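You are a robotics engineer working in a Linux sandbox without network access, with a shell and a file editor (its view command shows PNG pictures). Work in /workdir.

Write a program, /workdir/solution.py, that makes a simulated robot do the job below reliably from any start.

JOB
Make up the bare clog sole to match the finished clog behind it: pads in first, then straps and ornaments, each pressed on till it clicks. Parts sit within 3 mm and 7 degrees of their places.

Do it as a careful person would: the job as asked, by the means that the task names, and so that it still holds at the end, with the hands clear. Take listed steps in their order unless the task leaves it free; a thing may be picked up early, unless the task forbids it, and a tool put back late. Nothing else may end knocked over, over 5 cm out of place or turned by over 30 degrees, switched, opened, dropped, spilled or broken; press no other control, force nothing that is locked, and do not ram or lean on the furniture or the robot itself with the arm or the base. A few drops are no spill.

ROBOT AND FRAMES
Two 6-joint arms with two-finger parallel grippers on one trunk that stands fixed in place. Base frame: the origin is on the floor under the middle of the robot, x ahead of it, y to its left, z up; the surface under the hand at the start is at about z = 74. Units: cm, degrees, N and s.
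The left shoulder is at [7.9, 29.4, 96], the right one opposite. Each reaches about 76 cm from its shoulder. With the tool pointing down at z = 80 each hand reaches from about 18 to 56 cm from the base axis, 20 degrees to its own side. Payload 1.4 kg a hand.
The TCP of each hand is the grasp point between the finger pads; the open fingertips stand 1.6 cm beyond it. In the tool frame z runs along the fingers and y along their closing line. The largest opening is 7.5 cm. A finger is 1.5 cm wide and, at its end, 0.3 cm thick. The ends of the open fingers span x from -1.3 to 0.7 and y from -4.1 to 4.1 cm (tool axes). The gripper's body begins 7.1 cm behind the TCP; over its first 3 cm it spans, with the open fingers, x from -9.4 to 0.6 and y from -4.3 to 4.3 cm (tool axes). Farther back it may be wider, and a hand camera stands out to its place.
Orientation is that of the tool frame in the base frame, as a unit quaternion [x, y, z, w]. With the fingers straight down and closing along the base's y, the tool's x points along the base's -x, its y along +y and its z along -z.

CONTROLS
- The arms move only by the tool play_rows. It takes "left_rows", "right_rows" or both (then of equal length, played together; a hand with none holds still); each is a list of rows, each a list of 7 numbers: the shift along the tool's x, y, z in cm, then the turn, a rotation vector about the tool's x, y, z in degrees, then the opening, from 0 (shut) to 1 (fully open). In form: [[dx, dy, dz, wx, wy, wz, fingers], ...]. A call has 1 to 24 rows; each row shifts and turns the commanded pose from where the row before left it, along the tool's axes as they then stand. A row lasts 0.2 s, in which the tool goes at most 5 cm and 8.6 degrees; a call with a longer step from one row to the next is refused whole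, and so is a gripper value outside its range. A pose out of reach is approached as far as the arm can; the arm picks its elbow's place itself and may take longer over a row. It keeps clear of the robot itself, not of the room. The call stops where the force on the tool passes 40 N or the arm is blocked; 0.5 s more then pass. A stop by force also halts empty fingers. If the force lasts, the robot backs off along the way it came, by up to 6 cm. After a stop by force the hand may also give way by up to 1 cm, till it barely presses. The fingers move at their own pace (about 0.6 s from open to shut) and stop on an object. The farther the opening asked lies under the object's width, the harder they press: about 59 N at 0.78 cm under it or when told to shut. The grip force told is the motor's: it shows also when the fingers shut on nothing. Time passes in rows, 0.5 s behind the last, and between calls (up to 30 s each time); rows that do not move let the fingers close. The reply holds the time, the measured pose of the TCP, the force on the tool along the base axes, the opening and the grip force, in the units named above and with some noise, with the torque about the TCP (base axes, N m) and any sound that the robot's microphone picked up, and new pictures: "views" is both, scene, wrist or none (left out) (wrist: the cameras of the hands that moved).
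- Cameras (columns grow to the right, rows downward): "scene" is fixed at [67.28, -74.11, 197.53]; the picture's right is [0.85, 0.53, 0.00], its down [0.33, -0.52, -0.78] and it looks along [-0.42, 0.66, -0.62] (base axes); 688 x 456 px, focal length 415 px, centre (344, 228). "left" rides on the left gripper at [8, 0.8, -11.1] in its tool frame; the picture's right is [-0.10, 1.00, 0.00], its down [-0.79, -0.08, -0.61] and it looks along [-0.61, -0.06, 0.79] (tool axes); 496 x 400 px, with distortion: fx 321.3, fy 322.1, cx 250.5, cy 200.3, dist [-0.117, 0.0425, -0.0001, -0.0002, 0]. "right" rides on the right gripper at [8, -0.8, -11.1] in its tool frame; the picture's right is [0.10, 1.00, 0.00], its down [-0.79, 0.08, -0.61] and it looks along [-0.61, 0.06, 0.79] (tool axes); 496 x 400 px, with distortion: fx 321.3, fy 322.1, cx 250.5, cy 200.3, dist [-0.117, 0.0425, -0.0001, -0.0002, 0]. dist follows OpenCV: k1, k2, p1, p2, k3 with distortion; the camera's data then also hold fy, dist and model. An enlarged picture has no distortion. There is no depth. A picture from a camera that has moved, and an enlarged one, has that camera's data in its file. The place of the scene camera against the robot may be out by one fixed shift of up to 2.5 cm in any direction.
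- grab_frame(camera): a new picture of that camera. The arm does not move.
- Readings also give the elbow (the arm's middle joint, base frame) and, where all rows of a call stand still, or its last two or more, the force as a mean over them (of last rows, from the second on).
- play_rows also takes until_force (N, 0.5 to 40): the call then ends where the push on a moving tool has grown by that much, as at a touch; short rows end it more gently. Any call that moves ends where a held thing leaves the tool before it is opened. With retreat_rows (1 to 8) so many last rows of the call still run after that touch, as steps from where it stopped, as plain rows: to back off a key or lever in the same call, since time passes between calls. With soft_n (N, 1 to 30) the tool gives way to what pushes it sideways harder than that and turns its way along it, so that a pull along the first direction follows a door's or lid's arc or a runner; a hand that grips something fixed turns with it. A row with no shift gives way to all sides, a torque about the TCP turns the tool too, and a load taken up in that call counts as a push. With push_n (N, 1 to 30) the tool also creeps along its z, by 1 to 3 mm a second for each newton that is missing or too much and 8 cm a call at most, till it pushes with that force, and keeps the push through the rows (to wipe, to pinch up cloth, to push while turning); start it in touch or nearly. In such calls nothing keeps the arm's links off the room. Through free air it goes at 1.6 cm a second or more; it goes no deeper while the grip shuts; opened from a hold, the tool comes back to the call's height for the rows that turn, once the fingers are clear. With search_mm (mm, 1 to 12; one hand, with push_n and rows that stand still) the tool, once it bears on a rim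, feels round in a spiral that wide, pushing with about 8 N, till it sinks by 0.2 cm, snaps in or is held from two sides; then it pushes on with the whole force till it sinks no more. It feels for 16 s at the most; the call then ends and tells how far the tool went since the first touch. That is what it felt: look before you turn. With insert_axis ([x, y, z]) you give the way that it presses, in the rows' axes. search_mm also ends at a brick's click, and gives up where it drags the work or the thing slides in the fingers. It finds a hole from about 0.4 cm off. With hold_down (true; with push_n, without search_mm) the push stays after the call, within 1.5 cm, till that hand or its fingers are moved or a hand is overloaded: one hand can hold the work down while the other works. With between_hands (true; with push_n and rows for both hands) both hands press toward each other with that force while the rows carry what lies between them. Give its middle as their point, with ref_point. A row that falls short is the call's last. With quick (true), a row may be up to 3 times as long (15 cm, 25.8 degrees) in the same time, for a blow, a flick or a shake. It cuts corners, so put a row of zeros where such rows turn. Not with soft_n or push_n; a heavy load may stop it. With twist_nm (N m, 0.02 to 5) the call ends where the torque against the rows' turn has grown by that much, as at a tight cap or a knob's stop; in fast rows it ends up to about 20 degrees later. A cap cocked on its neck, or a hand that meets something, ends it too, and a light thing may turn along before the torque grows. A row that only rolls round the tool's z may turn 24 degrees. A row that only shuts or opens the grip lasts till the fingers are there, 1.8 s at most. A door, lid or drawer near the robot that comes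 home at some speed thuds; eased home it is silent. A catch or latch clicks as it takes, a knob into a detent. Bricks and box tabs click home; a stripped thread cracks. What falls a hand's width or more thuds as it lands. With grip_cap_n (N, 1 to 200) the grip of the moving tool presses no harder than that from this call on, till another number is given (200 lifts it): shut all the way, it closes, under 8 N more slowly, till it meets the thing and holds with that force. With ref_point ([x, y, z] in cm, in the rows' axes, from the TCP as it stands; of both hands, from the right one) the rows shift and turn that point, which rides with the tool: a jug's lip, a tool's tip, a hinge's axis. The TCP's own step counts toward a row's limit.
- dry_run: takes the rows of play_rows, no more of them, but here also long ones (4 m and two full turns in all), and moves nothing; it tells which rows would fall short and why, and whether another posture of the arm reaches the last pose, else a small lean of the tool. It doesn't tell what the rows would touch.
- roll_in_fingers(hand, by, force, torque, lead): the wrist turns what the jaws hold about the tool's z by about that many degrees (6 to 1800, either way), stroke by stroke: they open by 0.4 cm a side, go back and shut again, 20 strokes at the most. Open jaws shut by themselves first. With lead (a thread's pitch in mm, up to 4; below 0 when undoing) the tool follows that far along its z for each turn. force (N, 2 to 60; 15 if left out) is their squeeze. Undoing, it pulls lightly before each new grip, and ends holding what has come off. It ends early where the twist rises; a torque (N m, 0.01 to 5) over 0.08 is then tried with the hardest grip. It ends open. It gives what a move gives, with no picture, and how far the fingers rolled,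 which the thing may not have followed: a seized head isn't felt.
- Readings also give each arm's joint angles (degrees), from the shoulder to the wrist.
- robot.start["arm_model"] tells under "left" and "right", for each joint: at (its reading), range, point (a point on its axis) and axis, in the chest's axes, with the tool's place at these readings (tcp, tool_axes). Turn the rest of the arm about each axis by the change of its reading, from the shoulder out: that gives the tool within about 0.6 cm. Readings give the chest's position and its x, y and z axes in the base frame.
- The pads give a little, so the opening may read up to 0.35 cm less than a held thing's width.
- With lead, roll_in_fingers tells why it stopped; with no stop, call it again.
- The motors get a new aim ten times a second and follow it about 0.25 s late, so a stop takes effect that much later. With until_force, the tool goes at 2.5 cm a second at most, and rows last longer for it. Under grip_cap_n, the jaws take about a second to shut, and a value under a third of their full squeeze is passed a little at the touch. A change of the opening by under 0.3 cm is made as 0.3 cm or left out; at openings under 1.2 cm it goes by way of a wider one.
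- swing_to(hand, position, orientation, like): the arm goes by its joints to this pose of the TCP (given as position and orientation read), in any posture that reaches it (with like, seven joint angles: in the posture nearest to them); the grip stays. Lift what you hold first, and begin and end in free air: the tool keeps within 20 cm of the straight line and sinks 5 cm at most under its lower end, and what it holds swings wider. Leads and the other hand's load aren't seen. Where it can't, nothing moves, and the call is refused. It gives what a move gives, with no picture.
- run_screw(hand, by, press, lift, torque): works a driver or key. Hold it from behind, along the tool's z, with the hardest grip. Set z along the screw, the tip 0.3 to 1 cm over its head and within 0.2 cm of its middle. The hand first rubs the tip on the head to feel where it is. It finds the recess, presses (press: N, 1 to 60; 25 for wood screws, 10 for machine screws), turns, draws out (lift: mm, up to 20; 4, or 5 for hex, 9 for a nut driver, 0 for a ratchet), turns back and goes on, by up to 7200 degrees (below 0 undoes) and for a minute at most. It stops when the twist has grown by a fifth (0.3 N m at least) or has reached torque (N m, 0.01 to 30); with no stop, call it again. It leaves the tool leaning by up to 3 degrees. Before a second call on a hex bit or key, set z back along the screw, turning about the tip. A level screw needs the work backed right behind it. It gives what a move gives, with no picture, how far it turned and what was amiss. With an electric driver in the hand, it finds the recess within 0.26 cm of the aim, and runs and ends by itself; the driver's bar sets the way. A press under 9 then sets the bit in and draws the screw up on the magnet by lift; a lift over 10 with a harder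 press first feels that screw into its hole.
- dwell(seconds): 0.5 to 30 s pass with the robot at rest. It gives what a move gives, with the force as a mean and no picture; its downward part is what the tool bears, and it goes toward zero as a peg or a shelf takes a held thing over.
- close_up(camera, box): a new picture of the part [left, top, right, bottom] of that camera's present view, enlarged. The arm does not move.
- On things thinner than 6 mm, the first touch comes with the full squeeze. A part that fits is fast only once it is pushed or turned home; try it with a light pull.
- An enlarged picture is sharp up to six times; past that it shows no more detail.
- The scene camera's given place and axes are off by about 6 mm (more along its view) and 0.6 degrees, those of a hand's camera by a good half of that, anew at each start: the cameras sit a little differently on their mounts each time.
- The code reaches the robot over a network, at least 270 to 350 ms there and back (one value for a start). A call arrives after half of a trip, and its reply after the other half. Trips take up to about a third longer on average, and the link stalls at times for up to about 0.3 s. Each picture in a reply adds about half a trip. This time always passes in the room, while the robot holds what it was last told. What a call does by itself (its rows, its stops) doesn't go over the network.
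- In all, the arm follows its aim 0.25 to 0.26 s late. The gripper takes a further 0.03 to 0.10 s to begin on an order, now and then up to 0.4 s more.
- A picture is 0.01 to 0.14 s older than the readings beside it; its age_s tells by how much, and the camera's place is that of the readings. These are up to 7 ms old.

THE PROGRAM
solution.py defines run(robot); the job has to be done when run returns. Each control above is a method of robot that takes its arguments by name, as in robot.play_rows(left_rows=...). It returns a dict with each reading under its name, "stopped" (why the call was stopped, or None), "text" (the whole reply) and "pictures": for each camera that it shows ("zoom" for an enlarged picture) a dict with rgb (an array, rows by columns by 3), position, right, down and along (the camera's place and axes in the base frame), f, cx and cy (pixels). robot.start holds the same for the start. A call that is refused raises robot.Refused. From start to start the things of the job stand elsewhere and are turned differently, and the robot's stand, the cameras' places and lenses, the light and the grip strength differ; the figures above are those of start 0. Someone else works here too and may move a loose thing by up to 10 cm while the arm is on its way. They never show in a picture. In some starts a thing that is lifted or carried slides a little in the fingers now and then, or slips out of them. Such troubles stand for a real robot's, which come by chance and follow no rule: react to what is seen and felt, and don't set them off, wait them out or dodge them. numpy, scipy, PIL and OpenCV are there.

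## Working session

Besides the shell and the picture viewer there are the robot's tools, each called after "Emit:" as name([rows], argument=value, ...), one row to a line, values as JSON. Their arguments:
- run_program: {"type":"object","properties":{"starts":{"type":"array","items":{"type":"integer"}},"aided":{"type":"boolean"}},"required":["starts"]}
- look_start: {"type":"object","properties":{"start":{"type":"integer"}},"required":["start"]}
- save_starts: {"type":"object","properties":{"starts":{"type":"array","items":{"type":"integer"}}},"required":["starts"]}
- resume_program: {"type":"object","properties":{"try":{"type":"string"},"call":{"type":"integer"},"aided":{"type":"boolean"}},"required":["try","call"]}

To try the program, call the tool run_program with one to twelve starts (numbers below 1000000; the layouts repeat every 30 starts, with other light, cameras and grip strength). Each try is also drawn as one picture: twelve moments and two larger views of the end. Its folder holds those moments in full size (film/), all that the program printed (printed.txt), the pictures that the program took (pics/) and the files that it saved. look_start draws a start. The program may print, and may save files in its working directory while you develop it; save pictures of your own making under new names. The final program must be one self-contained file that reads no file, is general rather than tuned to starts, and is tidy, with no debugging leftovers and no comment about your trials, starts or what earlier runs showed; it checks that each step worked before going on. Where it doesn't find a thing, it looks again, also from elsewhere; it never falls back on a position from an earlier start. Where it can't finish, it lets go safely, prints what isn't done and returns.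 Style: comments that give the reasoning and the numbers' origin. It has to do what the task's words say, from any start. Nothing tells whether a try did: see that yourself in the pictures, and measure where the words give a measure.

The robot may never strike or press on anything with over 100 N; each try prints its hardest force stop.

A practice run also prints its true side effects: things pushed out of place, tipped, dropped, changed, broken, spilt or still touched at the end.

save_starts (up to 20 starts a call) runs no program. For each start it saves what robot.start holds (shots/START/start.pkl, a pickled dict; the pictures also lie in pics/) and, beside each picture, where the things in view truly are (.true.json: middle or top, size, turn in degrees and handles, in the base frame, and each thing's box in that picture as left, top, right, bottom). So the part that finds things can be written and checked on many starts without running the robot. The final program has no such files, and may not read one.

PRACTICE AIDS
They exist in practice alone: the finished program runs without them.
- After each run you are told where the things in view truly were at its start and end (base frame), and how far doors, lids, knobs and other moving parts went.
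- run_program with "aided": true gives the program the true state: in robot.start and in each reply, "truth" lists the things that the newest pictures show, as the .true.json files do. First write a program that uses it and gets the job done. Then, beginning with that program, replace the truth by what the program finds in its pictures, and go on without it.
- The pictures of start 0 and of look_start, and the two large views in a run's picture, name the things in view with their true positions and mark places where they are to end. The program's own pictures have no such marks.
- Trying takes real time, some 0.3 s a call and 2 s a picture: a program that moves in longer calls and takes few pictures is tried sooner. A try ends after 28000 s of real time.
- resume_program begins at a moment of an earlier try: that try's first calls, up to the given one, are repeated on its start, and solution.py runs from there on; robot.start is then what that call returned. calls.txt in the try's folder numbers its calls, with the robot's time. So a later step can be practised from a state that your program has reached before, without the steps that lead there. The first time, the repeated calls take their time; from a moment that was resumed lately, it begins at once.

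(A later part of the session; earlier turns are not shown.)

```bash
        ends = ends[ends[:, 2] >= np.median(ends[:, 2])]
        points = np.vstack([eye + share * (ends - eye) for share in np.linspace(0.3, 0.97, 16)])
        return [(other, other.pose) for other in self.things(thing)
                if gap_between(other, np.c_[points, np.zeros(len(points))]) < 0]
'''),
 ('''class Bench:
''','''def gap_between(thing, balls):
    """The least gap between a thing's boxes and balls (x, y, z, radius in the base frame)."""
    points, gap = apply(inv(thing.pose), balls[:, :3]), np.inf
    for low, high in thing.boxes:
        out = np.maximum(low - points, points - high)
        gap = min(gap, (np.linalg.norm(np.maximum(out, 0), axis=1) + np.minimum(out.max(1), 0) - balls[:, 3]).min())
    return gap


class Bench:
'''),
 ('''        self.mat = np.zeros((WORK_AREA[1] - WORK_AREA[0]).astype(int), bool)      # 1 cm cells seen to be mat
''','''        self.mat = np.zeros((WORK_AREA[1] - WORK_AREA[0]).astype(int), np.uint8)      # 1 cm cells seen to be mat
        self.mat_outline = None
'''),
 (('''        self.mat |= seen &''','def moved_balls'),'''        self.mat |= seen & (sample(colour_mask(shot, "mat") & (1 - shot.hidden()), pixels) > 0)
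        cells = np.argwhere(cv2.erode(self.mat, np.ones((3, 3))))
        if len(cells):
            self.mat_outline = cv2.convexHull((cells + WORK_AREA[0] + 0.5).astype(np.float32))

    def beyond_mat(self, points):
        """How far the farthest of these points lies outside the mat. There stand other people's things."""
        return max((-cv2.pointPolygonTest(self.mat_outline, tuple(map(float, p[:2])), True) for p in points), default=0)


'''),
 ('''    return [Grasp(grip_from_above(tilt, 0.22, (0, part.height)), part.width)]''',
  '''    return [Grasp(turn(z=spin) @ grip_from_above(tilt, 0.22, (0, part.height)), part.width)
            for spin in range(0, part.symmetry, 30)]'''),
 ('''    def centred(self, held):''','''    def spun(self, angle):
        return Grasp(turn(z=angle) @ self.tool, self.width)

    def centred(self, held):'''),
 (('class Planner:',None),'''class Planner:
    """Chooses the arm and the grip. The tool can only lean about its closing line, which keeps the
    fingers flat on the part; leaning forwards adds up to 17 cm of reach."""

    TILTS = (-16, -8, 0, 8, 16, 23, 30, 36, 41)      # at 41 degrees the camera is 2 cm above the mat
    STRAP_TILTS = TILTS + (48, 55)                    # a strap is held higher up
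    # A lying strap is taken with the tool leaning 46 degrees over its crown, and turned up till it is
    # 6 degrees short of upright: that leaves the camera, then the gripper, 2 cm above the mat. It
    # drops the rest by itself, as the highest strap does from anywhere within 15 degrees.
    RIGHTING_TILT = 46
    NEARLY_UP = shift(x=1) @ turn(y=6) @ shift(x=-1)
    EXTRA_MOVE = 4.0          # the cost of putting a part down and taking it up again

    def __init__(self, arms, bench):
        self.arms, self.bench = arms, bench
        self.failed = []      # (part, arm, lean of the tool) of moves that went wrong

    def cost(self, arm, part, place, grasp):
        """How awkward it is to hold the part there, coming from above and backing out; infinite if impossible."""
        tool = place @ grasp.tool
        q, backed = arm.solve(tool), tool @ shift(z=-BACK_OUT)
        if q is None or arm.solve(shift(z=HOVER) @ tool, q) is None or arm.solve(backed, q, 2.0) is None:
            return np.inf
        balls = np.vstack([moved_balls(at, Fingers(grasp.opening).balls) for at in (tool, backed)])
        under = [self.bench.sole, getattr(part, "strap", None)] if place[2, 3] > BENCH_Z + 2 else []
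        gap = min(self.bench.clearance(balls, part, *under), (balls[:, 2] - BENCH_Z - balls[:, 3])[balls[:, 3] > 1].min() - 1)
        if gap < 0.15:
            return np.inf
        outside = self.bench.beyond_mat(balls[(balls[:, 3] > 1.4) & (balls[:, 2] - balls[:, 3] < BENCH_Z + 7)])
        failures = sum(p is part and a is arm and abs(angle - lean(tool)) < 4 for p, a, angle in self.failed)
        return (max(55 - q[2], 0) / 8 + (q[5] / 90) ** 2 + ((q[4] - 90) / 35) ** 2 + (180 - lean(tool)) / 20
                + 2 * max(1 - gap, 0) + max(outside - 2, 0) + 2 * failures)

    def cheapest(self, arm, part, place, grasp):
        """The cost and turn of the best of the part's like-looking headings."""
        return min((self.cost(arm, part, place @ turn(z=spin), grasp), spin) for spin in range(0, 360, part.symmetry))

    def ways_to_hold(self, part, place, tilts):
        """(cost, arm, grasp) for an upright part, the cheapest first."""
        ways = [(cost + grasp.width / 4, arm, grasp.spun(spin)) for arm in self.arms for tilt in tilts
                for grasp in top_grasps(part, tilt) for cost, spin in [self.cheapest(arm, part, place, grasp)]]
        return sorted((way for way in ways if way[0] < np.inf), key=lambda way: way[0])

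    def ways_to_take_lying(self, strap, place, facings, tilts):
        ways = [(self.cost(arm, strap, place, grasp), arm, grasp)
                for arm in self.arms for side in (-1, 1) for facing in facings for tilt in tilts
                for grasp in [leg_grasp(strap, side, facing, tilt)]]
        return sorted((way for way in ways if way[0] < np.inf), key=lambda way: way[0])

    def ways_to_seat(self, part):
        """A leaning tool sees the seat badly and can't press hard, so here its lean counts for more."""
        seat = self.bench.sole.pose @ part.seat
        return sorted(((cost + ((180 - lean(grasp.tool)) / 18) ** 2, arm, grasp)
                       for cost, arm, grasp in self.ways_to_hold(part, seat, self.TILTS)), key=lambda way: way[0])

    def straight_home(self, part, place, seatings):
        """The cost and the best single move from there to the part's seat."""
        best = (np.inf, None)
        for cost, arm, grasp in seatings:
            if cost < best[0]:
                more, spin = self.cheapest(arm, part, place, grasp)
                if cost + more < best[0]:
                    best = (cost + more, Move(arm, grasp.spun(spin), part.seat @ turn(z=-spin), True))
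        return best

    def to_the_mat(self, part, start, ways, rest, onward):
        """The cost and the best move to a free spot of the mat, `onward` being the cost of going on from there."""
        sole, best, usable = self.bench.sole, (np.inf, None), 0
        spots = [start] + [np.array((x, y)) for x in range(24, 60, 4) for y in range(-24, 44, 4)]

        def detour(spot):       # both arms work best 35 cm from their shoulders
            return (np.linalg.norm(spot - start) / 20 + np.linalg.norm(spot - sole.pose[:2, 3]) / 40
                    + sum(max(np.linalg.norm(spot - arm.points[0, :2]) - 42, 0) for arm in {way[1] for way in ways[:1]}) / 6)

        for spot in sorted(spots, key=detour) if ways else []:
            if self.bench.clearance(np.array([(*spot, BENCH_Z + 1, 0)]), part) < 4:
                continue
            options = []
            for yaw in range(0, 360, 30):
                place = shift(*spot, BENCH_Z) @ turn(z=yaw) @ rest
                balls = moved_balls(place, part_balls(part))
                if self.bench.clearance(balls, part) > 2.5 and self.bench.beyond_mat(balls[::4]) < 0:
                    options += [(cost + self.cost(arm, part, place, grasp), Move(arm, grasp, place, False))
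                                for cost, arm, grasp in ways[:3]]
            options = [(cost + detour(spot) + onward(move.to), move)
                       for cost, move in sorted(options, key=lambda option: option[0])[:6] if cost < np.inf]
            best = min([best] + options, key=lambda option: option[0])
            usable += any(cost < np.inf for cost, _ in options)
            if usable == 8:
                break
        return best

    def next_move(self, part):
        start, seatings = part.pose[:2, 3], self.ways_to_seat(part)
        if not seatings:
            raise Setback("no arm reaches its seat")

        def home_from(place):
            return self.straight_home(part, place, seatings[:4])[0]

        def ways_to_right(place):
            return self.ways_to_take_lying(part, place, [180], [self.RIGHTING_TILT])

        if lean(part.pose) < 45:
            cost, move = self.straight_home(part, part.pose, seatings)
            if cost > seatings[0][0] + self.EXTRA_MOVE + 2:      # it may be better to hand it on by way of the mat
                ways = self.ways_to_hold(part, part.pose, self.STRAP_TILTS if isinstance(part, Strap) else self.TILTS)
                relay_cost, relay = self.to_the_mat(part, start, ways, np.eye(4), home_from)
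                move = relay if relay_cost + self.EXTRA_MOVE / 2 < cost else move
        else:
            _, move = self.to_the_mat(part, start, ways_to_right(part.pose), self.NEARLY_UP,
                                      lambda place: min(home_from(place @ inv(self.NEARLY_UP)), 40))
            if not move:      # no room or reach to right it where it is: lay it down elsewhere first
                _, move = self.to_the_mat(part, start, self.ways_to_take_lying(part, part.pose, [0, 180], self.TILTS), LYING,
                                          lambda place: min([way[0] for way in ways_to_right(place)], default=np.inf))
        if not move:
            raise Setback("no arm reaches it")
        return move

    def way_out(self, arm):
        """A move that puts down what the arm holds, standing or lying as it now hangs."""
        part, place = arm.part, arm.tool() @ arm.held
        ways = [(0, arm, Grasp(inv(arm.held), arm.gap))]
        for rest in sorted(part.rests + (self.NEARLY_UP,), key=lambda rest: abs(lean(rest) - lean(place))):
            _, move = self.to_the_mat(part, place[:2, 3], ways, rest, lambda place: 0)
            if move:
                return move
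        raise Setback("there is nowhere to put it down")
'''),
 ('''# ----------------------------------------------------------------------------- planning

''','''# ----------------------------------------------------------------------------- planning

HOVER = 2.5          # the last look before a grip or a fit is from this far above it
BACK_OUT = 3.0       # having let go, the fingers first draw back this far along their length

'''))
# ---- survey
edit('src/g_survey.py',
 (('''        for degrees in (0, 3, 6, 10, 15, 22):''','    def use(self'),'''        routes = [(arm.q + up, goal + up) for degrees in (0, 3, 6, 10, 15, 22) for up in [np.array([0, -degrees, 0, 0, 0, 0])]]
        # Close to the shoulder there is no room to raise it: there the hand goes round, 32 cm out and 22 up.
        routes += [(np.r_[arm.q[0], 10, 90, 80, 90, q6], np.r_[goal[0], 10, 90, 80, 90, goal[5]]) for q6 in (arm.q[5], goal[5])]
        best = (-np.inf, None)
        for route in routes:
            path = []
            for a, b in zip((arm.q, *route), (*route, goal)):
                way = difference(arm.tool(b), arm.tool(a))
                count = int(np.ceil(max(np.linalg.norm(way[:3]) / 3, np.abs(b - a).max() / 6.5)))
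                path += [a + (b - a) * (i + 1) / count for i in range(count)]
            room = min(min(np.subtract(self.gaps(arm, q, opening), (1, 0))) - 5 * (not arm.allows(q, 0)) for q in path + [goal])
            best = max(best, (room, path), key=lambda option: option[0])
            if room > 0:
                break
        self.go(arm, best[1] + [goal], opening)

'''),
 ('''                self.use(arm)
                self.travel(arm, q, None if arm.part else 0.5)
                return arm.shoot()
''','''                self.use(arm)
                self.travel(arm, q, None if arm.part else 0.5)
                shot = arm.shoot()
                self.bench.note_mat(shot)
                return shot
'''),
 ('''                self.bench.note_mat(shot)
                yield shot''','''                yield shot'''),
 ('raise Setback("the bare sole is nowhere to be seen")','raise Setback("the sole is nowhere to be seen")'),
 ('''        fit = Fit(shot.fingers, shot.view, inv(arm.mount), (0.4, 0.4, 0.4, 0.3, 0.3, 0.3), (14, 10, 6, 4, 3, 2))
''','''        tool, spread = inv(arm.mount), (0.4, 0.4, 0.4, 0.3, 0.3, 0.3)
        fit = Fit(shot.fingers, shot.view, tool, tool, spread, (14, 10, 6, 4, 3, 2))
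'''),
 ('''        fit = Fit(zoom.fingers, zoom.view, inv(arm.mount), (0.4, 0.4, 0.4, 0.3, 0.3, 0.3), (4, 3, 2), start=fit.pose)
        return [fit]''','''        return [Fit(zoom.fingers, zoom.view, tool, tool, spread, (4, 3, 2), start=fit.pose)]'''),
 ("arm.play([arm.aim] * 2, FULL_OPENING)","arm.set_fingers(FULL_OPENING)"),
 (('    def confirm(self','    def read_pattern'),'''    def close_up(self, shot, part, place):
        return shot.arm.zoom(shot, apply(place, part.solid.points.mean(0)), 1.6 * np.ptp(part.solid.points, axis=0).max() + 3)

    def confirm(self, part, shot, place):
        """Refit a likely part in an enlarged picture; gives its pose if it fits well, and better than the other pad."""
        zoom, others = self.close_up(shot, part, place), self.bench.in_front(part, place, shot)
        rivals = [pad for pad in self.bench.pads if isinstance(part, Pad) and pad is not part and not pad.seated]
        fits = [fit_part(kind, zoom, place, (0.5, 0.2, 1, 10), (12, 8, 5, 3, 2), others) for kind in [part] + rivals]
        return fits[0].place if fits[0].merit > 0.45 and fits[0].merit >= max(fit.merit for fit in fits) else None

'''),
 ('''            fits = [(fit_part(flower, zoom, strap.pose''','''            clog.put(fit_near(clog, zoom, clog.pose, (0.3, 0.2, 0.7, 3), (10, 6, 4, 3, 2)).place)
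            fits = [(fit_part(flower, zoom, strap.pose'''),
 ("if fit.merit > 0.2:","if fit.merit > 0.3:"),
 ("strap.seat @ shift(z=strap.height)\n","strap.seat @ shift(z=strap.height + 0.06)\n"),
 (('    def scan(self',None),'''    def missing(self):
        held = [arm.part for arm in self.arms]
        bench = self.bench      # the big parts come first, since they carry brass too
        return [part for part in bench.straps + bench.pads + bench.ornaments if part.pose is None and part not in held]

    def scan(self, shot):
        """Look in a picture for the parts whose place isn't known."""
        for part in self.missing():
            for fit in search_part(part, shot, BENCH_Z, self.bench.known())[:3]:
                part.pose = self.confirm(part, shot, fit.place)
                if part.pose is not None:
                    break

    def has_gone(self, thing, colour, shot):
        """Whether a picture shows the place of a thing, but hardly any of its colour there."""
        seen = inv(shot.camera) @ thing.pose
        points = apply(seen, thing.solid.points)
        if points[:, 2].min() < 6 or shot.view.holds(shot.view.project(points)).mean() < 0.7:
            return False
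        drawn = thing.solid.paint(shot.view, seen, shot.view.blank())
        shown = drawn & (1 - shot.hidden(self.bench.in_front(thing, thing.pose, shot)))
        return shown.sum() > 0.6 * drawn.sum() and (shown & colour_mask(shot, colour)).sum() < 0.15 * shown.sum()

    def update(self, shot):
        """Someone may have moved things: forget those that a picture shows to be gone, and look for them in it."""
        for part in self.bench.loose():
            if part.pose is not None and self.has_gone(part, part.colour, shot):
                part.lose(part.pose[:3, 3])
        self.scan(shot)

    def find_parts(self, wanted):
        """Look for the missing parts, first where they were last. Only `wanted` has to be found."""
        spots = [part.last for part in self.missing() if part.last is not None]
        shots = self.shots(spots + self.SPOTS * (wanted.pose is None))
        while self.missing() and (shot := next(shots, None)):
            self.scan(shot)
        for part in self.missing():
            part.last = None
        if wanted.pose is None:
            raise Setback("it is nowhere to be seen")


'''))
E
cat > src/h_job.py <<'E'
# ----------------------------------------------------------------------------- the job


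class Job(Survey):
    """Takes the parts one by one and presses them home."""

    def __init__(self, robot):
        super().__init__(robot)
        self.planner = Planner(self.arms, self.bench)

    def way_down(self, arm, tool, opening=None):
        """Angles that lead from above the ceiling to HOVER above a pose of the tool."""
        q = arm.solve(shift(z=HOVER) @ tool, margin=1.0)
        if q is None:
            raise Setback("it is out of reach")
        return self.way_up(arm, q, opening)[::-1]

    def approach(self, arm, tool, opening=None):
        """Go to where the way down to a pose begins, and check from there that all is as it was."""
        top = self.way_down(arm, tool, opening)[0]
        self.use(arm)
        self.travel(arm, top, opening)
        shot = arm.shoot()
        self.update(shot)
        return shot

    def descend(self, arm, part, place, grasp):
        if self.planner.cost(arm, part, place, grasp, slack=True) == np.inf:
            raise Setback("the way down is no longer free")
        way = self.way_down(arm, place @ grasp.tool)
        self.go(arm, way[1:] or way)
        return arm.shoot()

    def sight(self, part, shot, expected):
        """Refit a loose part. If it has been moved, the plan for it is void."""
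        if part.pose is not None:
            others = self.bench.in_front(part, part.pose, shot)
            fit = fit_part(part, shot, part.pose, (0.7, 0.15, 0.5, 6), (14, 10, 6, 4, 3, 2), others)
            part.pose = self.confirm(part, shot, fit.place) if fit.merit > 0.2 else None
        if part.pose is None:
            part.lose(expected[:3, 3])
            self.scan(shot)
        if part.pose is None or np.linalg.norm((part.pose - expected)[:3, 3]) > 2:
            raise Setback("it was not where it had been seen")
        # Found afresh, it may have come out turned by a like-looking angle.
        spin = heading(inv(part.pose) @ expected)
        part.pose = level(part.pose) @ turn(z=spin - (0 if part.symmetry == 30 else wrap(spin, part.symmetry)))

    def see_sole(self, shot, spread, reaches):
        sole = self.bench.sole
        fit = fit_near(sole, shot, sole.pose, spread, reaches)
        if fit.score < 0.6:
            self.sole_in_doubt = True
            raise Setback("the sole was not where it had been seen")
        sole.put(fit.place)

    def see_held(self, arm, shot, spread):
        """Refit the part in the fingers. They fix it across their faces; along those it may slide and turn."""
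        part, tool = arm.part, inv(arm.mount)
        zoom = self.close_up(shot, part, arm.tool() @ arm.held)
        zoom.part = shot.part = None
        guess, (slide, pivot) = tool @ arm.held, spread
        fit = Fit(part, zoom.view, guess, tool, (slide, 0.05, slide, 0.5, pivot, 0.7), (12, 8, 5, 3, 2), zoom.hidden())
        if fit.score < 0.75:
            slid = (0.6, 0.1, 0.6, 1, 10, 2)
            starts = [Fit(part, shot.view, guess, tool, slid, (10, 6, 4, 3), shot.hidden(),
                          tool @ shift(z=1) @ turn(y=angle) @ shift(z=-1) @ arm.held).pose for angle in (0, -7, 7, -16, 16)]
            other = max((Fit(part, zoom.view, guess, tool, slid, (8, 5, 3, 2), zoom.hidden(), start) for start in starts),
                        key=lambda fit: fit.count)
            fit = other if other.count > 1.2 * fit.count else fit
        if fit.score < 0.3:
            raise Setback("it can't be made out in the fingers")
        shot.part = part
        shot.held = arm.held = arm.mount @ fit.pose

    def pick(self, part, move):
        arm, grasp, planned = move.arm, move.grasp, part.pose
        self.sight(part, self.approach(arm, planned @ grasp.tool, grasp.opening), planned)
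        self.sight(part, self.descend(arm, part, part.pose, grasp), part.pose)
        goal = part.pose @ grasp.tool
        arm.glide(shift(z=0.3) @ goal)
        arm.creep(goal)
        held = grasp.centred(inv(arm.tool()) @ part.pose)
        arm.set_fingers(0)
        # The pads give, so the gap reads up to 0.35 less than the width held.
        if not max(grasp.width - 0.45, 0.15) < arm.gap < grasp.width + 0.25:
            part.lose(part.pose[:3, 3])
            self.let_go(arm, grasp.opening)
            raise Setback("the fingers didn't shut on it as they should")
        arm.part, arm.held, arm.grip_gap, part.pose = part, held, arm.gap, None
        arm.glide(shift(z=HOVER) @ goal)
        self.see_held(arm, arm.shoot(), (0.15, 2))

    def let_go(self, arm, opening):
        arm.part = None
        arm.set_fingers(opening)
        arm.glide(arm.tool() @ shift(z=-BACK_OUT))

    def put_down(self, move):
        arm, part = move.arm, move.arm.part
        grasp = Grasp(inv(arm.held), arm.gap)
        self.approach(arm, move.to @ grasp.tool)
        if self.bench.clearance(moved_balls(move.to, part_balls(part))) < 1:
            raise Setback("the spot for it is no longer free")
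        self.descend(arm, part, move.to, grasp)
        arm.glide(shift(z=0.5) @ move.to @ grasp.tool)
        arm.touch_down(1.5)
        arm.nudge(arm.tool(), 1 - arm.load)      # the tool would sink by a centimetre as it let go
        part.pose = level(arm.tool() @ arm.held)
        part.pose[2, 3] = level(move.to)[2, 3] if lean(move.to) > 45 else BENCH_Z
        self.let_go(arm, grasp.opening)

    def offset(self, arm, seat):
        """The held part's pose from its seat, as a step."""
        return unstep(inv(self.bench.sole.pose @ seat) @ arm.tool() @ arm.held)

    def feel_in(self, arm, seat):
        """Steer the part over its hole, bearing on the rim with about 3 N, till it sinks in."""
        part, sole, touches, resting = arm.part, self.bench.sole, 0, 0
        for i in range(60):
            if i % 5 == 0:
                shot = arm.shoot()
                self.see_held(arm, shot, (0.05, 0.7))
                self.see_sole(shot, (0.15, 0.1, 0.3, 0.5), (6, 4, 3, 2))
            off = self.offset(arm, seat)
            sunk = part.depth - off[2]
            # Heights are known to 0.15 cm only, so half the depth will do if it stays there.
            resting = resting + 1 if sunk > part.caught / 2 else 0
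            if sunk > part.caught or resting > 6 or arm.clicked:
                return
            touching = arm.load > (0.6 if sunk > -0.2 else 1.2) * TOUCH
            touches += touching
            # If it doesn't find the hole where the pictures put it, it tries in a widening spiral.
            aside = turn(z=35 * touches)[:2, 0] * np.clip(0.012 * (touches - 4), 0, 0.25)
            if not touching:
                off[2] = off[2] - 0.3 if np.linalg.norm(off[:2] - aside) < 0.2 else part.depth + 0.1
            arm.nudge(sole.pose @ seat @ shift(*aside, off[2]) @ inv(arm.held), 0.6 * (TOUCH - arm.load) * touching)
        raise Setback("it didn't go into its hole")

    def seat(self, move):
        arm, part, sole = move.arm, move.arm.part, self.bench.sole

        def above(height):
            return sole.pose @ move.to @ shift(z=part.depth + height)

        shot = self.approach(arm, above(0) @ inv(arm.held))
        self.see_held(arm, shot, (0.1, 1.5))
        self.see_sole(shot, (0.7, 0.3, 0.7, 2), (14, 10, 6, 4, 3, 2))
        self.see_sole(self.descend(arm, part, above(0), Grasp(inv(arm.held), arm.gap)), (0.3, 0.15, 0.4, 1), (10, 6, 4, 3, 2))
        arm.glide(above(0.4) @ inv(arm.held))
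        arm.clicked = False
        self.feel_in(arm, move.to)
        arm.touch_down(part.depth)
        if isinstance(part, Pad):
            self.press_pad(arm, move)
        else:
            arm.press(apply(arm.tool(), arm.held[:3, 3]), 30)
            if not arm.clicked:
                arm.glide(above(HOVER) @ inv(arm.held), 0.4)
                raise Setback("it didn't click")
            self.let_go(arm, move.grasp.opening)
        part.seated = True
        sole.put(sole.pose)
        self.check_seated(part, arm.shoot())

    def press_pad(self, arm, move):
        """The fingers that hold a pad come to rest on the sole, so it is let go and pressed with their tips."""
        middle = apply(self.bench.sole.pose @ move.to, (0, 0, arm.part.height))
        self.let_go(arm, move.grasp.opening)
        arm.set_fingers(0)
        tips = apply(arm.tool(), [(x, 0, TIP) for x in Fingers.SECTIONS[0][1:3]])
        goal = shift(*(middle - (*tips.mean(0)[:2], tips[:, 2].min()))) @ arm.tool()
        arm.glide(shift(z=0.6) @ goal)
        arm.touch_down(1.5)
        arm.press(middle, 21)
        arm.glide(goal @ shift(z=-BACK_OUT - 2))

    def measure(self, part, shot):
        """How far a seated part is from its place, in cm and degrees; None if it doesn't show there."""
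        sole = self.bench.sole
        fit = fit_near(sole, shot, sole.pose, (0.4, 0.2, 0.5, 1.5), (12, 8, 6, 4, 3, 2))
        if fit.score < 0.6:
            return None
        sole.put(fit.place)
        zoom, others = self.close_up(shot, part, part.pose), self.bench.in_front(part, part.pose, shot)
        fit = fit_near(part, zoom, part.pose, (0.3, 0.1, 4 if isinstance(part, Pad) else 1, 4), (24, 16, 10, 6, 4, 3, 2), others)
        off = unstep(inv(part.pose) @ fit.place)
        return (np.linalg.norm(off[:3]), np.linalg.norm(off[3:])) if fit.score > 0.4 else None

    def check_seated(self, part, shot):
        """A pad that lies on the rim of its recess is 0.6 too high, or leans by 6 degrees or more."""
        off = self.measure(part, shot) or self.measure(part, self.look_at(part.pose[:3, 3], 24))
        if not shot.arm.clicked and (off is None or off[0] > 0.25 or off[1] > 4):
            part.seated, part.pose = False, part.pose @ shift(z=part.depth / 2)
            raise Setback("it doesn't sit right")

    def bring_home(self, part):
        """One move after another till the part is seated; after a setback, go on from how things then are."""
        for _ in range(14):
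            move = None
            try:
                if self.sole_in_doubt:
                    self.find_sole()
                for arm in self.arms:
                    if arm.part:
                        self.put_down(self.planner.way_out(arm))
                self.find_parts(part)
                move = self.planner.next_move(part)
                self.pick(part, move)
                (self.seat if move.home else self.put_down)(move)
            except Setback as trouble:
                print(f"The {part.name}: {trouble}.")
                if move:
                    self.planner.failed.append((part, move.arm, lean(move.grasp.tool)))
            if part.seated:
                return
        raise Setback(f"the {part.name} could not be seated")

    def make_up_clog(self):
        bench = self.bench
        self.calibrate()
        self.read_pattern()
        # Low straps go before high ones, and so do their ornaments: then the fingers have most room.
        for part in bench.pads + bench.straps + sorted(bench.ornaments, key=lambda ornament: ornament.strap.height):
            self.bring_home(part)

    def finish(self):
        for arm in self.arms:
            if arm.part:
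                self.put_down(self.planner.way_out(arm))
        self.use(None)


def run(robot):
    job = Job(robot)
    for stage in (job.make_up_clog, job.finish):
        try:
            stage()
        except (Setback, robot.Refused) as trouble:
            print(f"Stopped: {trouble}.")
    left = [part.name for part in job.bench.loose()]
    print("Not done: " + ", ".join(left) + "." if left else "The clog is made up.")
E
python3 - <<'E'
from ed import edit
edit('src/f_plan.py',
 ('''    def cost(self, arm, part, place, grasp):
        """How awkward it is to hold the part there, coming from above and backing out; infinite if impossible."""
        tool = place @ grasp.tool
        q, backed = arm.solve(tool), tool @ shift(z=-BACK_OUT)
        if q is None or arm.solve(shift(z=HOVER) @ tool, q) is None or arm.solve(backed, q, 2.0) is None:
            return np.inf
''','''    def cost(self, arm, part, place, grasp, slack=False):
        """How awkward it is to hold the part there, coming from above and backing out; infinite if impossible.

        A plan keeps margins in hand; with `slack`, as it is carried out, they may be used up.
        """
        tool, margin, least_gap = place @ grasp.tool, *((1.0, -0.3) if slack else (4.0, 0.15))
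        q, backed = arm.solve(tool, None, margin), tool @ shift(z=-BACK_OUT)
        if q is None or any(arm.solve(at, q, margin) is None for at in (shift(z=HOVER) @ tool, backed)):
            return np.inf
'''),("        if gap < 0.15:\n","        if gap < least_gap:\n"))
edit('src/g_survey.py',("        self.busy = list(self.arms)      # the arms that aren't parked\n","        self.busy = list(self.arms)      # the arms that aren't parked\n        self.sole_in_doubt = True\n"),
 ("                return sole.put(fit.place)\n","                self.sole_in_doubt = False\n                return sole.put(fit.place)\n"))
edit('tp.py',("    return arms,b","    b.mat_outline=cv2.convexHull(cells[b.mat].astype(np.float32))\n    return arms,b"))
E
timeout 570 python3 tp.py 0 1 2 3 4 5 6 7 8 9 10 11 12 13 14 15 > /tmp/a.txt & cd /workdir; timeout 570 python3 tp.py 16 17 18 19 20 21 22 23 24 25 26 27 28 29 > /tmp/b.txt; wait; cat /tmp/a.txt /tmp/b.txt
```

```text
0 sole [46. 14.] -10 lo:R0>L0(58) ro:R36>L0(98) ye:L8(37) re:L0(58) bl:L0(74) br:L0(57) br:L16(57) fl:L8(56) 8s
1 sole [47. 18.] 84 lo:L0(87) ro:L0(58) ye:L16(98) re:L0(70) bl:L0(66) br:L0(63) br:L0(78) fl:L0(77) 3s
2 sole [52. 14.] -95 lo:L0(61) ro:L23(93) ye:L46>L16(59) re:L46>L8(47) bl:L8(55) br:L8(51) br:L16(55) fl:L0(57) 5s
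3 sole [50. 18.] -83 lo:L8(63) ro:R23>L0(70) ye:L8(50) re:L8(61) bl:L0(53) br:L23(92) br:L0(50) fl:L0(50) 6s
4 sole [56. 18.] -85 lo:L16(46) ro:L41(110) ye:L23(53) re:L16(46) bl:L46>L16(56) br:L23(70) br:L23(55) fl:L8(45) 6s
5 sole [34.  7.] -100 lo:R0(78) ro:R16(48) ye:L46>L0(81) re:L0(89) bl:L8(86) ? ? ? 2s
6 sole [49.  9.] -104 lo:L16(59) ro:R16>L0(68) ye:L16(61) re:L0>R46>L8(49) bl:L8(55) br:R30(58) br:L0(53) fl:L0(58) 14s
7 sole [58.  7.] -112 lo:L23(41) ro:R23>L23(45) ye:L30(57) re:L23(40) bl:L46>L23(43) br:L30(61) br:R23(43) fl:R30(43) 7s
8 sole [47. 16.] -90 lo:L23(87) ro:L36(127) ye:L16(81) re:L46>L0(60) bl:L0>R46>L0(66) br:L0(62) br:L0(57) fl:L0(67) 12s
9 sole [40.  7.] 11 lo:L8(76) ro:R16(89) ye:L0(51) re:L16(84) bl:L0(76) br:R16(56) br:L0(54) fl:R23(51) 3s
10 sole [48. 12.] -81 lo:L8(59) ro:L16(95) ye:L16(60) re:L46>L8(58) bl:L46>L0(54) br:L16(81) br:L0(53) fl:L0(55) 5s
11 sole [43. 11.] -85 lo:R16(55) ro:L23(120) ye:L46>L0(53) re:L23(96) bl:L0(75) br:R23(57) br:L0(52) fl:L0(60) 4s
12 sole [50. 16.] -72 lo:L8(56) ro:L23(100) ye:L16(56) re:L8(56) bl:L0(53) br:L0(54) br:L16(58) fl:L8(53) 5s
13 sole [59.  8.] -94 lo:R41(44) ro:R41>L23(55) ye:L16>L36(45) re:L48>L30(41) bl:L30(53) br:L30(53) br:R30(38) fl:L36(46) 11s
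14 sole [50. 14.] -93 lo:L0(51) ro:L0(58) ye:L46>L8(47) re:L8(56) bl:L8(63) br:L0(57) br:L0(50) fl:L0(60) 4s
15 sole [50. 17.] -100 lo:L16(75) ro:R36>L0(58) ye:L23(90) re:L0>L46>L0(50) bl:L0(54) br:L0(55) br:L0(58) fl:R0>L0(64) 11s
16 sole [36.  7.] -74 lo:R0(61) ro:R16(49) ye:L0(68) re:L0(81) bl:R46>L0(91) ? ? fl:L0(71) 3s
17 sole [44.  7.] -105 lo:R8(55) ro:R0>L0(69) ye:L8(61) re:L0(51) bl:L0(58) br:R16(48) br:R0(51) fl:L0(61) 6s
18 sole [52.  2.] -73 lo:R23(60) ro:R30(49) ye:L8>R16(44) re:L36(50) bl:L23(47) br:R23(49) br:R23(61) fl:R23(44) 19s
19 sole [54.  8.] -86 lo:FAIL ro:R8>L8(55) ye:L30(51) re:L23(50) bl:L16(45) br:L23(64) br:L30(55) fl:L23(49) 7s
20 sole [45. 11.] -82 lo:L0(58) ro:R0>L0(87) ye:L46>L8(57) re:L0(55) bl:L0(67) br:L0(60) br:L0(51) fl:L0(55) 6s
21 sole [59. 18.] -107 lo:L36(86) ro:FAIL ye:L36(84) re:L30(75) bl:L23(59) br:L23(56) br:L23(57) fl:L8(40) 5s
22 sole [48. 16.] -86 lo:L16(83) ro:R41>L0(77) ye:L16(74) re:L23(92) bl:L46>L0(63) br:L30(107) br:L0(60) fl:R8>L0(60) 12s
23 sole [50. 20.] -80 lo:L8(66) ro:L23(106) ye:L8(54) re:L8(64) bl:L46>L0(56) br:L0(54) br:L0(53) fl:L0(53) 3s
24 sole [55.  6.] -96 lo:R30(48) ro:R36>L0(39) ye:FAIL re:L30(58) bl:L23(51) br:L23(50) br:R23(47) fl:R30(51) 8s
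25 sole [54. 15.] -84 lo:L23(66) ro:FAIL ye:L23(54) re:L8>R46>L16(50) bl:L16(61) br:R0>L0(53) br:L23(53) ? 15s
26 sole [48. 16.] -80 lo:L8(66) ro:R16>L0(88) ye:L8(53) re:L16(78) bl:L0(60) br:L0(56) br:L0(49) fl:L0(52) 6s
27 sole [46.  7.] -73 lo:R16(53) ro:R36(61) ye:L16(43) re:L16(62) bl:L46>L0(53) br:L23(89) br:L16(49) fl:L16(62) 7s
28 sole [47. 16.] -84 lo:L23(93) ro:L36(127) ye:L8(61) re:L30(101) bl:L46>L0(65) br:L0(59) br:L0(60) fl:L0(61) 6s
29 sole [45. 10.] -89 lo:L0(58) ro:R30>L0(89) ye:L8(56) re:L16(79) bl:L0(62) br:L23(97) br:L0(53) fl:L8(65) 6s
```

```bash
cd /workdir && wc -l src/*.py dev.py hooks.py && cat build.sh && cat dev.py hooks.py
```

```text
  112 src/a_base.py
  254 src/b_vision.py
  191 src/c_models.py
  319 src/d_arm.py
  116 src/e_find.py
  264 src/f_plan.py
  237 src/g_survey.py
  242 src/h_job.py
   81 dev.py
    8 hooks.py
 1824 total
#!/bin/sh
# ./build.sh -> final program ; ./build.sh dev -> with logging harness
cd /workdir
if [ "$1" = dev ]; then cat src/*.py dev.py hooks.py > solution.py; else cat src/*.py > solution.py; fi
python3 -m py_compile solution.py


# ============================== dev harness (not part of the final program)
import pickle, time, traceback, os, sys
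np.set_printoptions(suppress=True, linewidth=200, precision=2)
class DEV:
    replies = []; fits = []; n = 0; truth = {}; job = None; t = 0; replay = False
class Rec:
    def __init__(s, robot):
        s.robot = robot; s.start = robot.start; s.Refused = getattr(robot, 'Refused', Exception); s.keep('start', {}, robot.start)
    def keep(s, name, kw, r):
        d = dict(r); DEV.t = r.get('time_s', DEV.t)
        if r.get('truth'):
            for nm in {t['name'] for t in r['truth']}: DEV.truth[nm] = [t for t in r['truth'] if t['name'] == nm]
            DEV.fresh = {t['name'] for t in r['truth']}
        DEV.n = len(DEV.replies)
        if not DEV.replay:
            d['pictures'] = {k: {**p, 'rgb': cv2.imencode('.png', p['rgb'], [16, 1])[1]} for k, p in (r.get('pictures') or {}).items()}
        DEV.replies.append((name, kw, d))
        if name != 'start':
            for l in r.get('text', '').split('\n'):
                if l and not l.startswith(('left_', 'right_', 'time', 'chest', 'left joints', 'right joints', 'stops so far')) and name == 'play_rows': say('   TEXT', l[:200])
    def __getattr__(s, name):
        def call(**kw):
            r = getattr(s.robot, name)(**kw); s.keep(name, kw, r); return r
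        return call
LOG = []
def say(*a):
    LOG.append('[%d %.0fs] ' % (DEV.n, DEV.t) + ' '.join(str(x) for x in a))
    if DEV.replay: print(LOG[-1])
TN = {'long pad': 'long clog pad', 'round pad': 'round clog pad', 'yellow strap': 'yellow clog strap', 'red strap': 'red clog strap', 'blue strap': 'blue clog strap'}
def centre(thing, place):
    if isinstance(thing, Sole): return apply(place, (0, 0, -1.7))
    return apply(place, (0, 0, (thing.height + .55) / 2 if isinstance(thing, Strap) else .45 if isinstance(thing, Ornament) else .4))
def vs_truth(thing, place):
    nm = 'bare clog sole' if isinstance(thing, Sole) else TN.get(thing.name, thing.name); c = centre(thing, place)
    if nm not in DEV.truth: return ''
    t = min(DEV.truth[nm], key=lambda t: np.linalg.norm(c - t['centre']))
    return 'vs truth%s %s yaw %.1f/%s tilt %s' % ('' if nm in DEV.fresh else '(old)', c - t['centre'], heading(place), t['yaw'], t['tilt'])
_fit_near = fit_near
def fit_near(thing, shot, place, spread, reaches, others=()):
    f = _fit_near(thing, shot, place, spread, reaches, others); DEV.fits.append((DEV.n, thing, shot, f, shot.hidden(others) if DEV.replay else None)) if DEV.replay else None
    return f
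def hook(cls, name, after=None, before=None):
    old = getattr(cls, name) if not isinstance(cls, dict) else cls[name]
    def new(*a, **k):
        if before: before(*a, **k)
        r = old(*a, **k)
        if after: after(r, *a, **k)
        return r
    if isinstance(cls, dict): cls[name] = new
    else: setattr(cls, name, new)
_run = run
def run(robot):
    t0 = time.process_time()
    try: _run(Rec(robot))
    except Exception: say('EXC', traceback.format_exc()[-1500:]); print('EXC', traceback.format_exc()[-600:])
    if not DEV.replay:
        pickle.dump(DEV.replies, open('replies.pkl', 'wb')); open('log.txt', 'w').write('\n'.join(LOG))
    print('cpu %.0f' % (time.process_time() - t0))
def dbg(thing, shot, fit):
    if DEV.replay: DEV.fits.append((DEV.n, thing, shot, fit, shot.hidden()))
class Hybrid:
    """recorded replies up to call n, then the live robot"""
    def __init__(s, robot, run, n):
        s.R = pickle.load(open('/workdir/runs/%s/replies.pkl' % run, 'rb'))[:n + 1]; s.i = 0; s.robot = robot; s.start = s.dec(s.R[0][2]); s.Refused = robot.Refused
    def dec(s, r): return {**r, 'pictures': {k: {**p, 'rgb': cv2.imdecode(p['rgb'], 1)} for k, p in r['pictures'].items()}}
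    def __getattr__(s, name):
        def call(**kw):
            s.i += 1
            if s.i < len(s.R):
                assert s.R[s.i][0] == name, ('DIVERGED', s.i, name)
                if s.i == len(s.R) - 1 and getattr(DEV, 'cut', None): DEV.cut_now = True
                return s.dec(s.R[s.i][2])
            return getattr(s.robot, name)(**kw)
        return call
def resume(run_, n):
    global run
    inner = run
    def run(robot): inner(Hybrid(robot, run_, n))
def snap(name, shot): cv2.imwrite(name + '.png', np.clip(shot.view.rgb[..., ::-1], 0, 255).astype(np.uint8))
def _cal(r, arms, sightings, ff):
    say('calib miss %.2f' % r[1], 'n', len(sightings), 'scores', [round(f.score, 2) for _, f in sightings], 'fing', [round(f.score, 2) for _, f in ff], vs_truth(DEV.job.bench.sole, r[0]))
    for a in arms: say('   ', a.side, a.offsets, unstep(inv(a.given_mount) @ a.mount))
hook(globals(), 'calibrate', _cal)
hook(Survey, '__init__', lambda r, s, robot: setattr(DEV, 'job', s))
hook(Survey, 'read_pattern', lambda r, s: say('pattern', s.bench.pattern[0].pose[:3, 3], heading(s.bench.pattern[0].pose), [(o.name, o.strap.name, round(heading(o.seat), 1)) for o in s.bench.ornaments]))
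hook(Survey, 'confirm', lambda r, s, part, shot, fit, *a: say('confirm', part.name, fit.place[:3, 3], 'coarse %.2f' % fit.merit, 'REJECTED' if r is None else 'score %.2f cover %.2f shown %.2f ' % (r.score, r.cover, r.shown) + vs_truth(part, r.place)))
hook(Survey, 'find_parts', lambda r, s, parts: say('find_parts missing', [p.name for p in parts if p.pose is None]))
```

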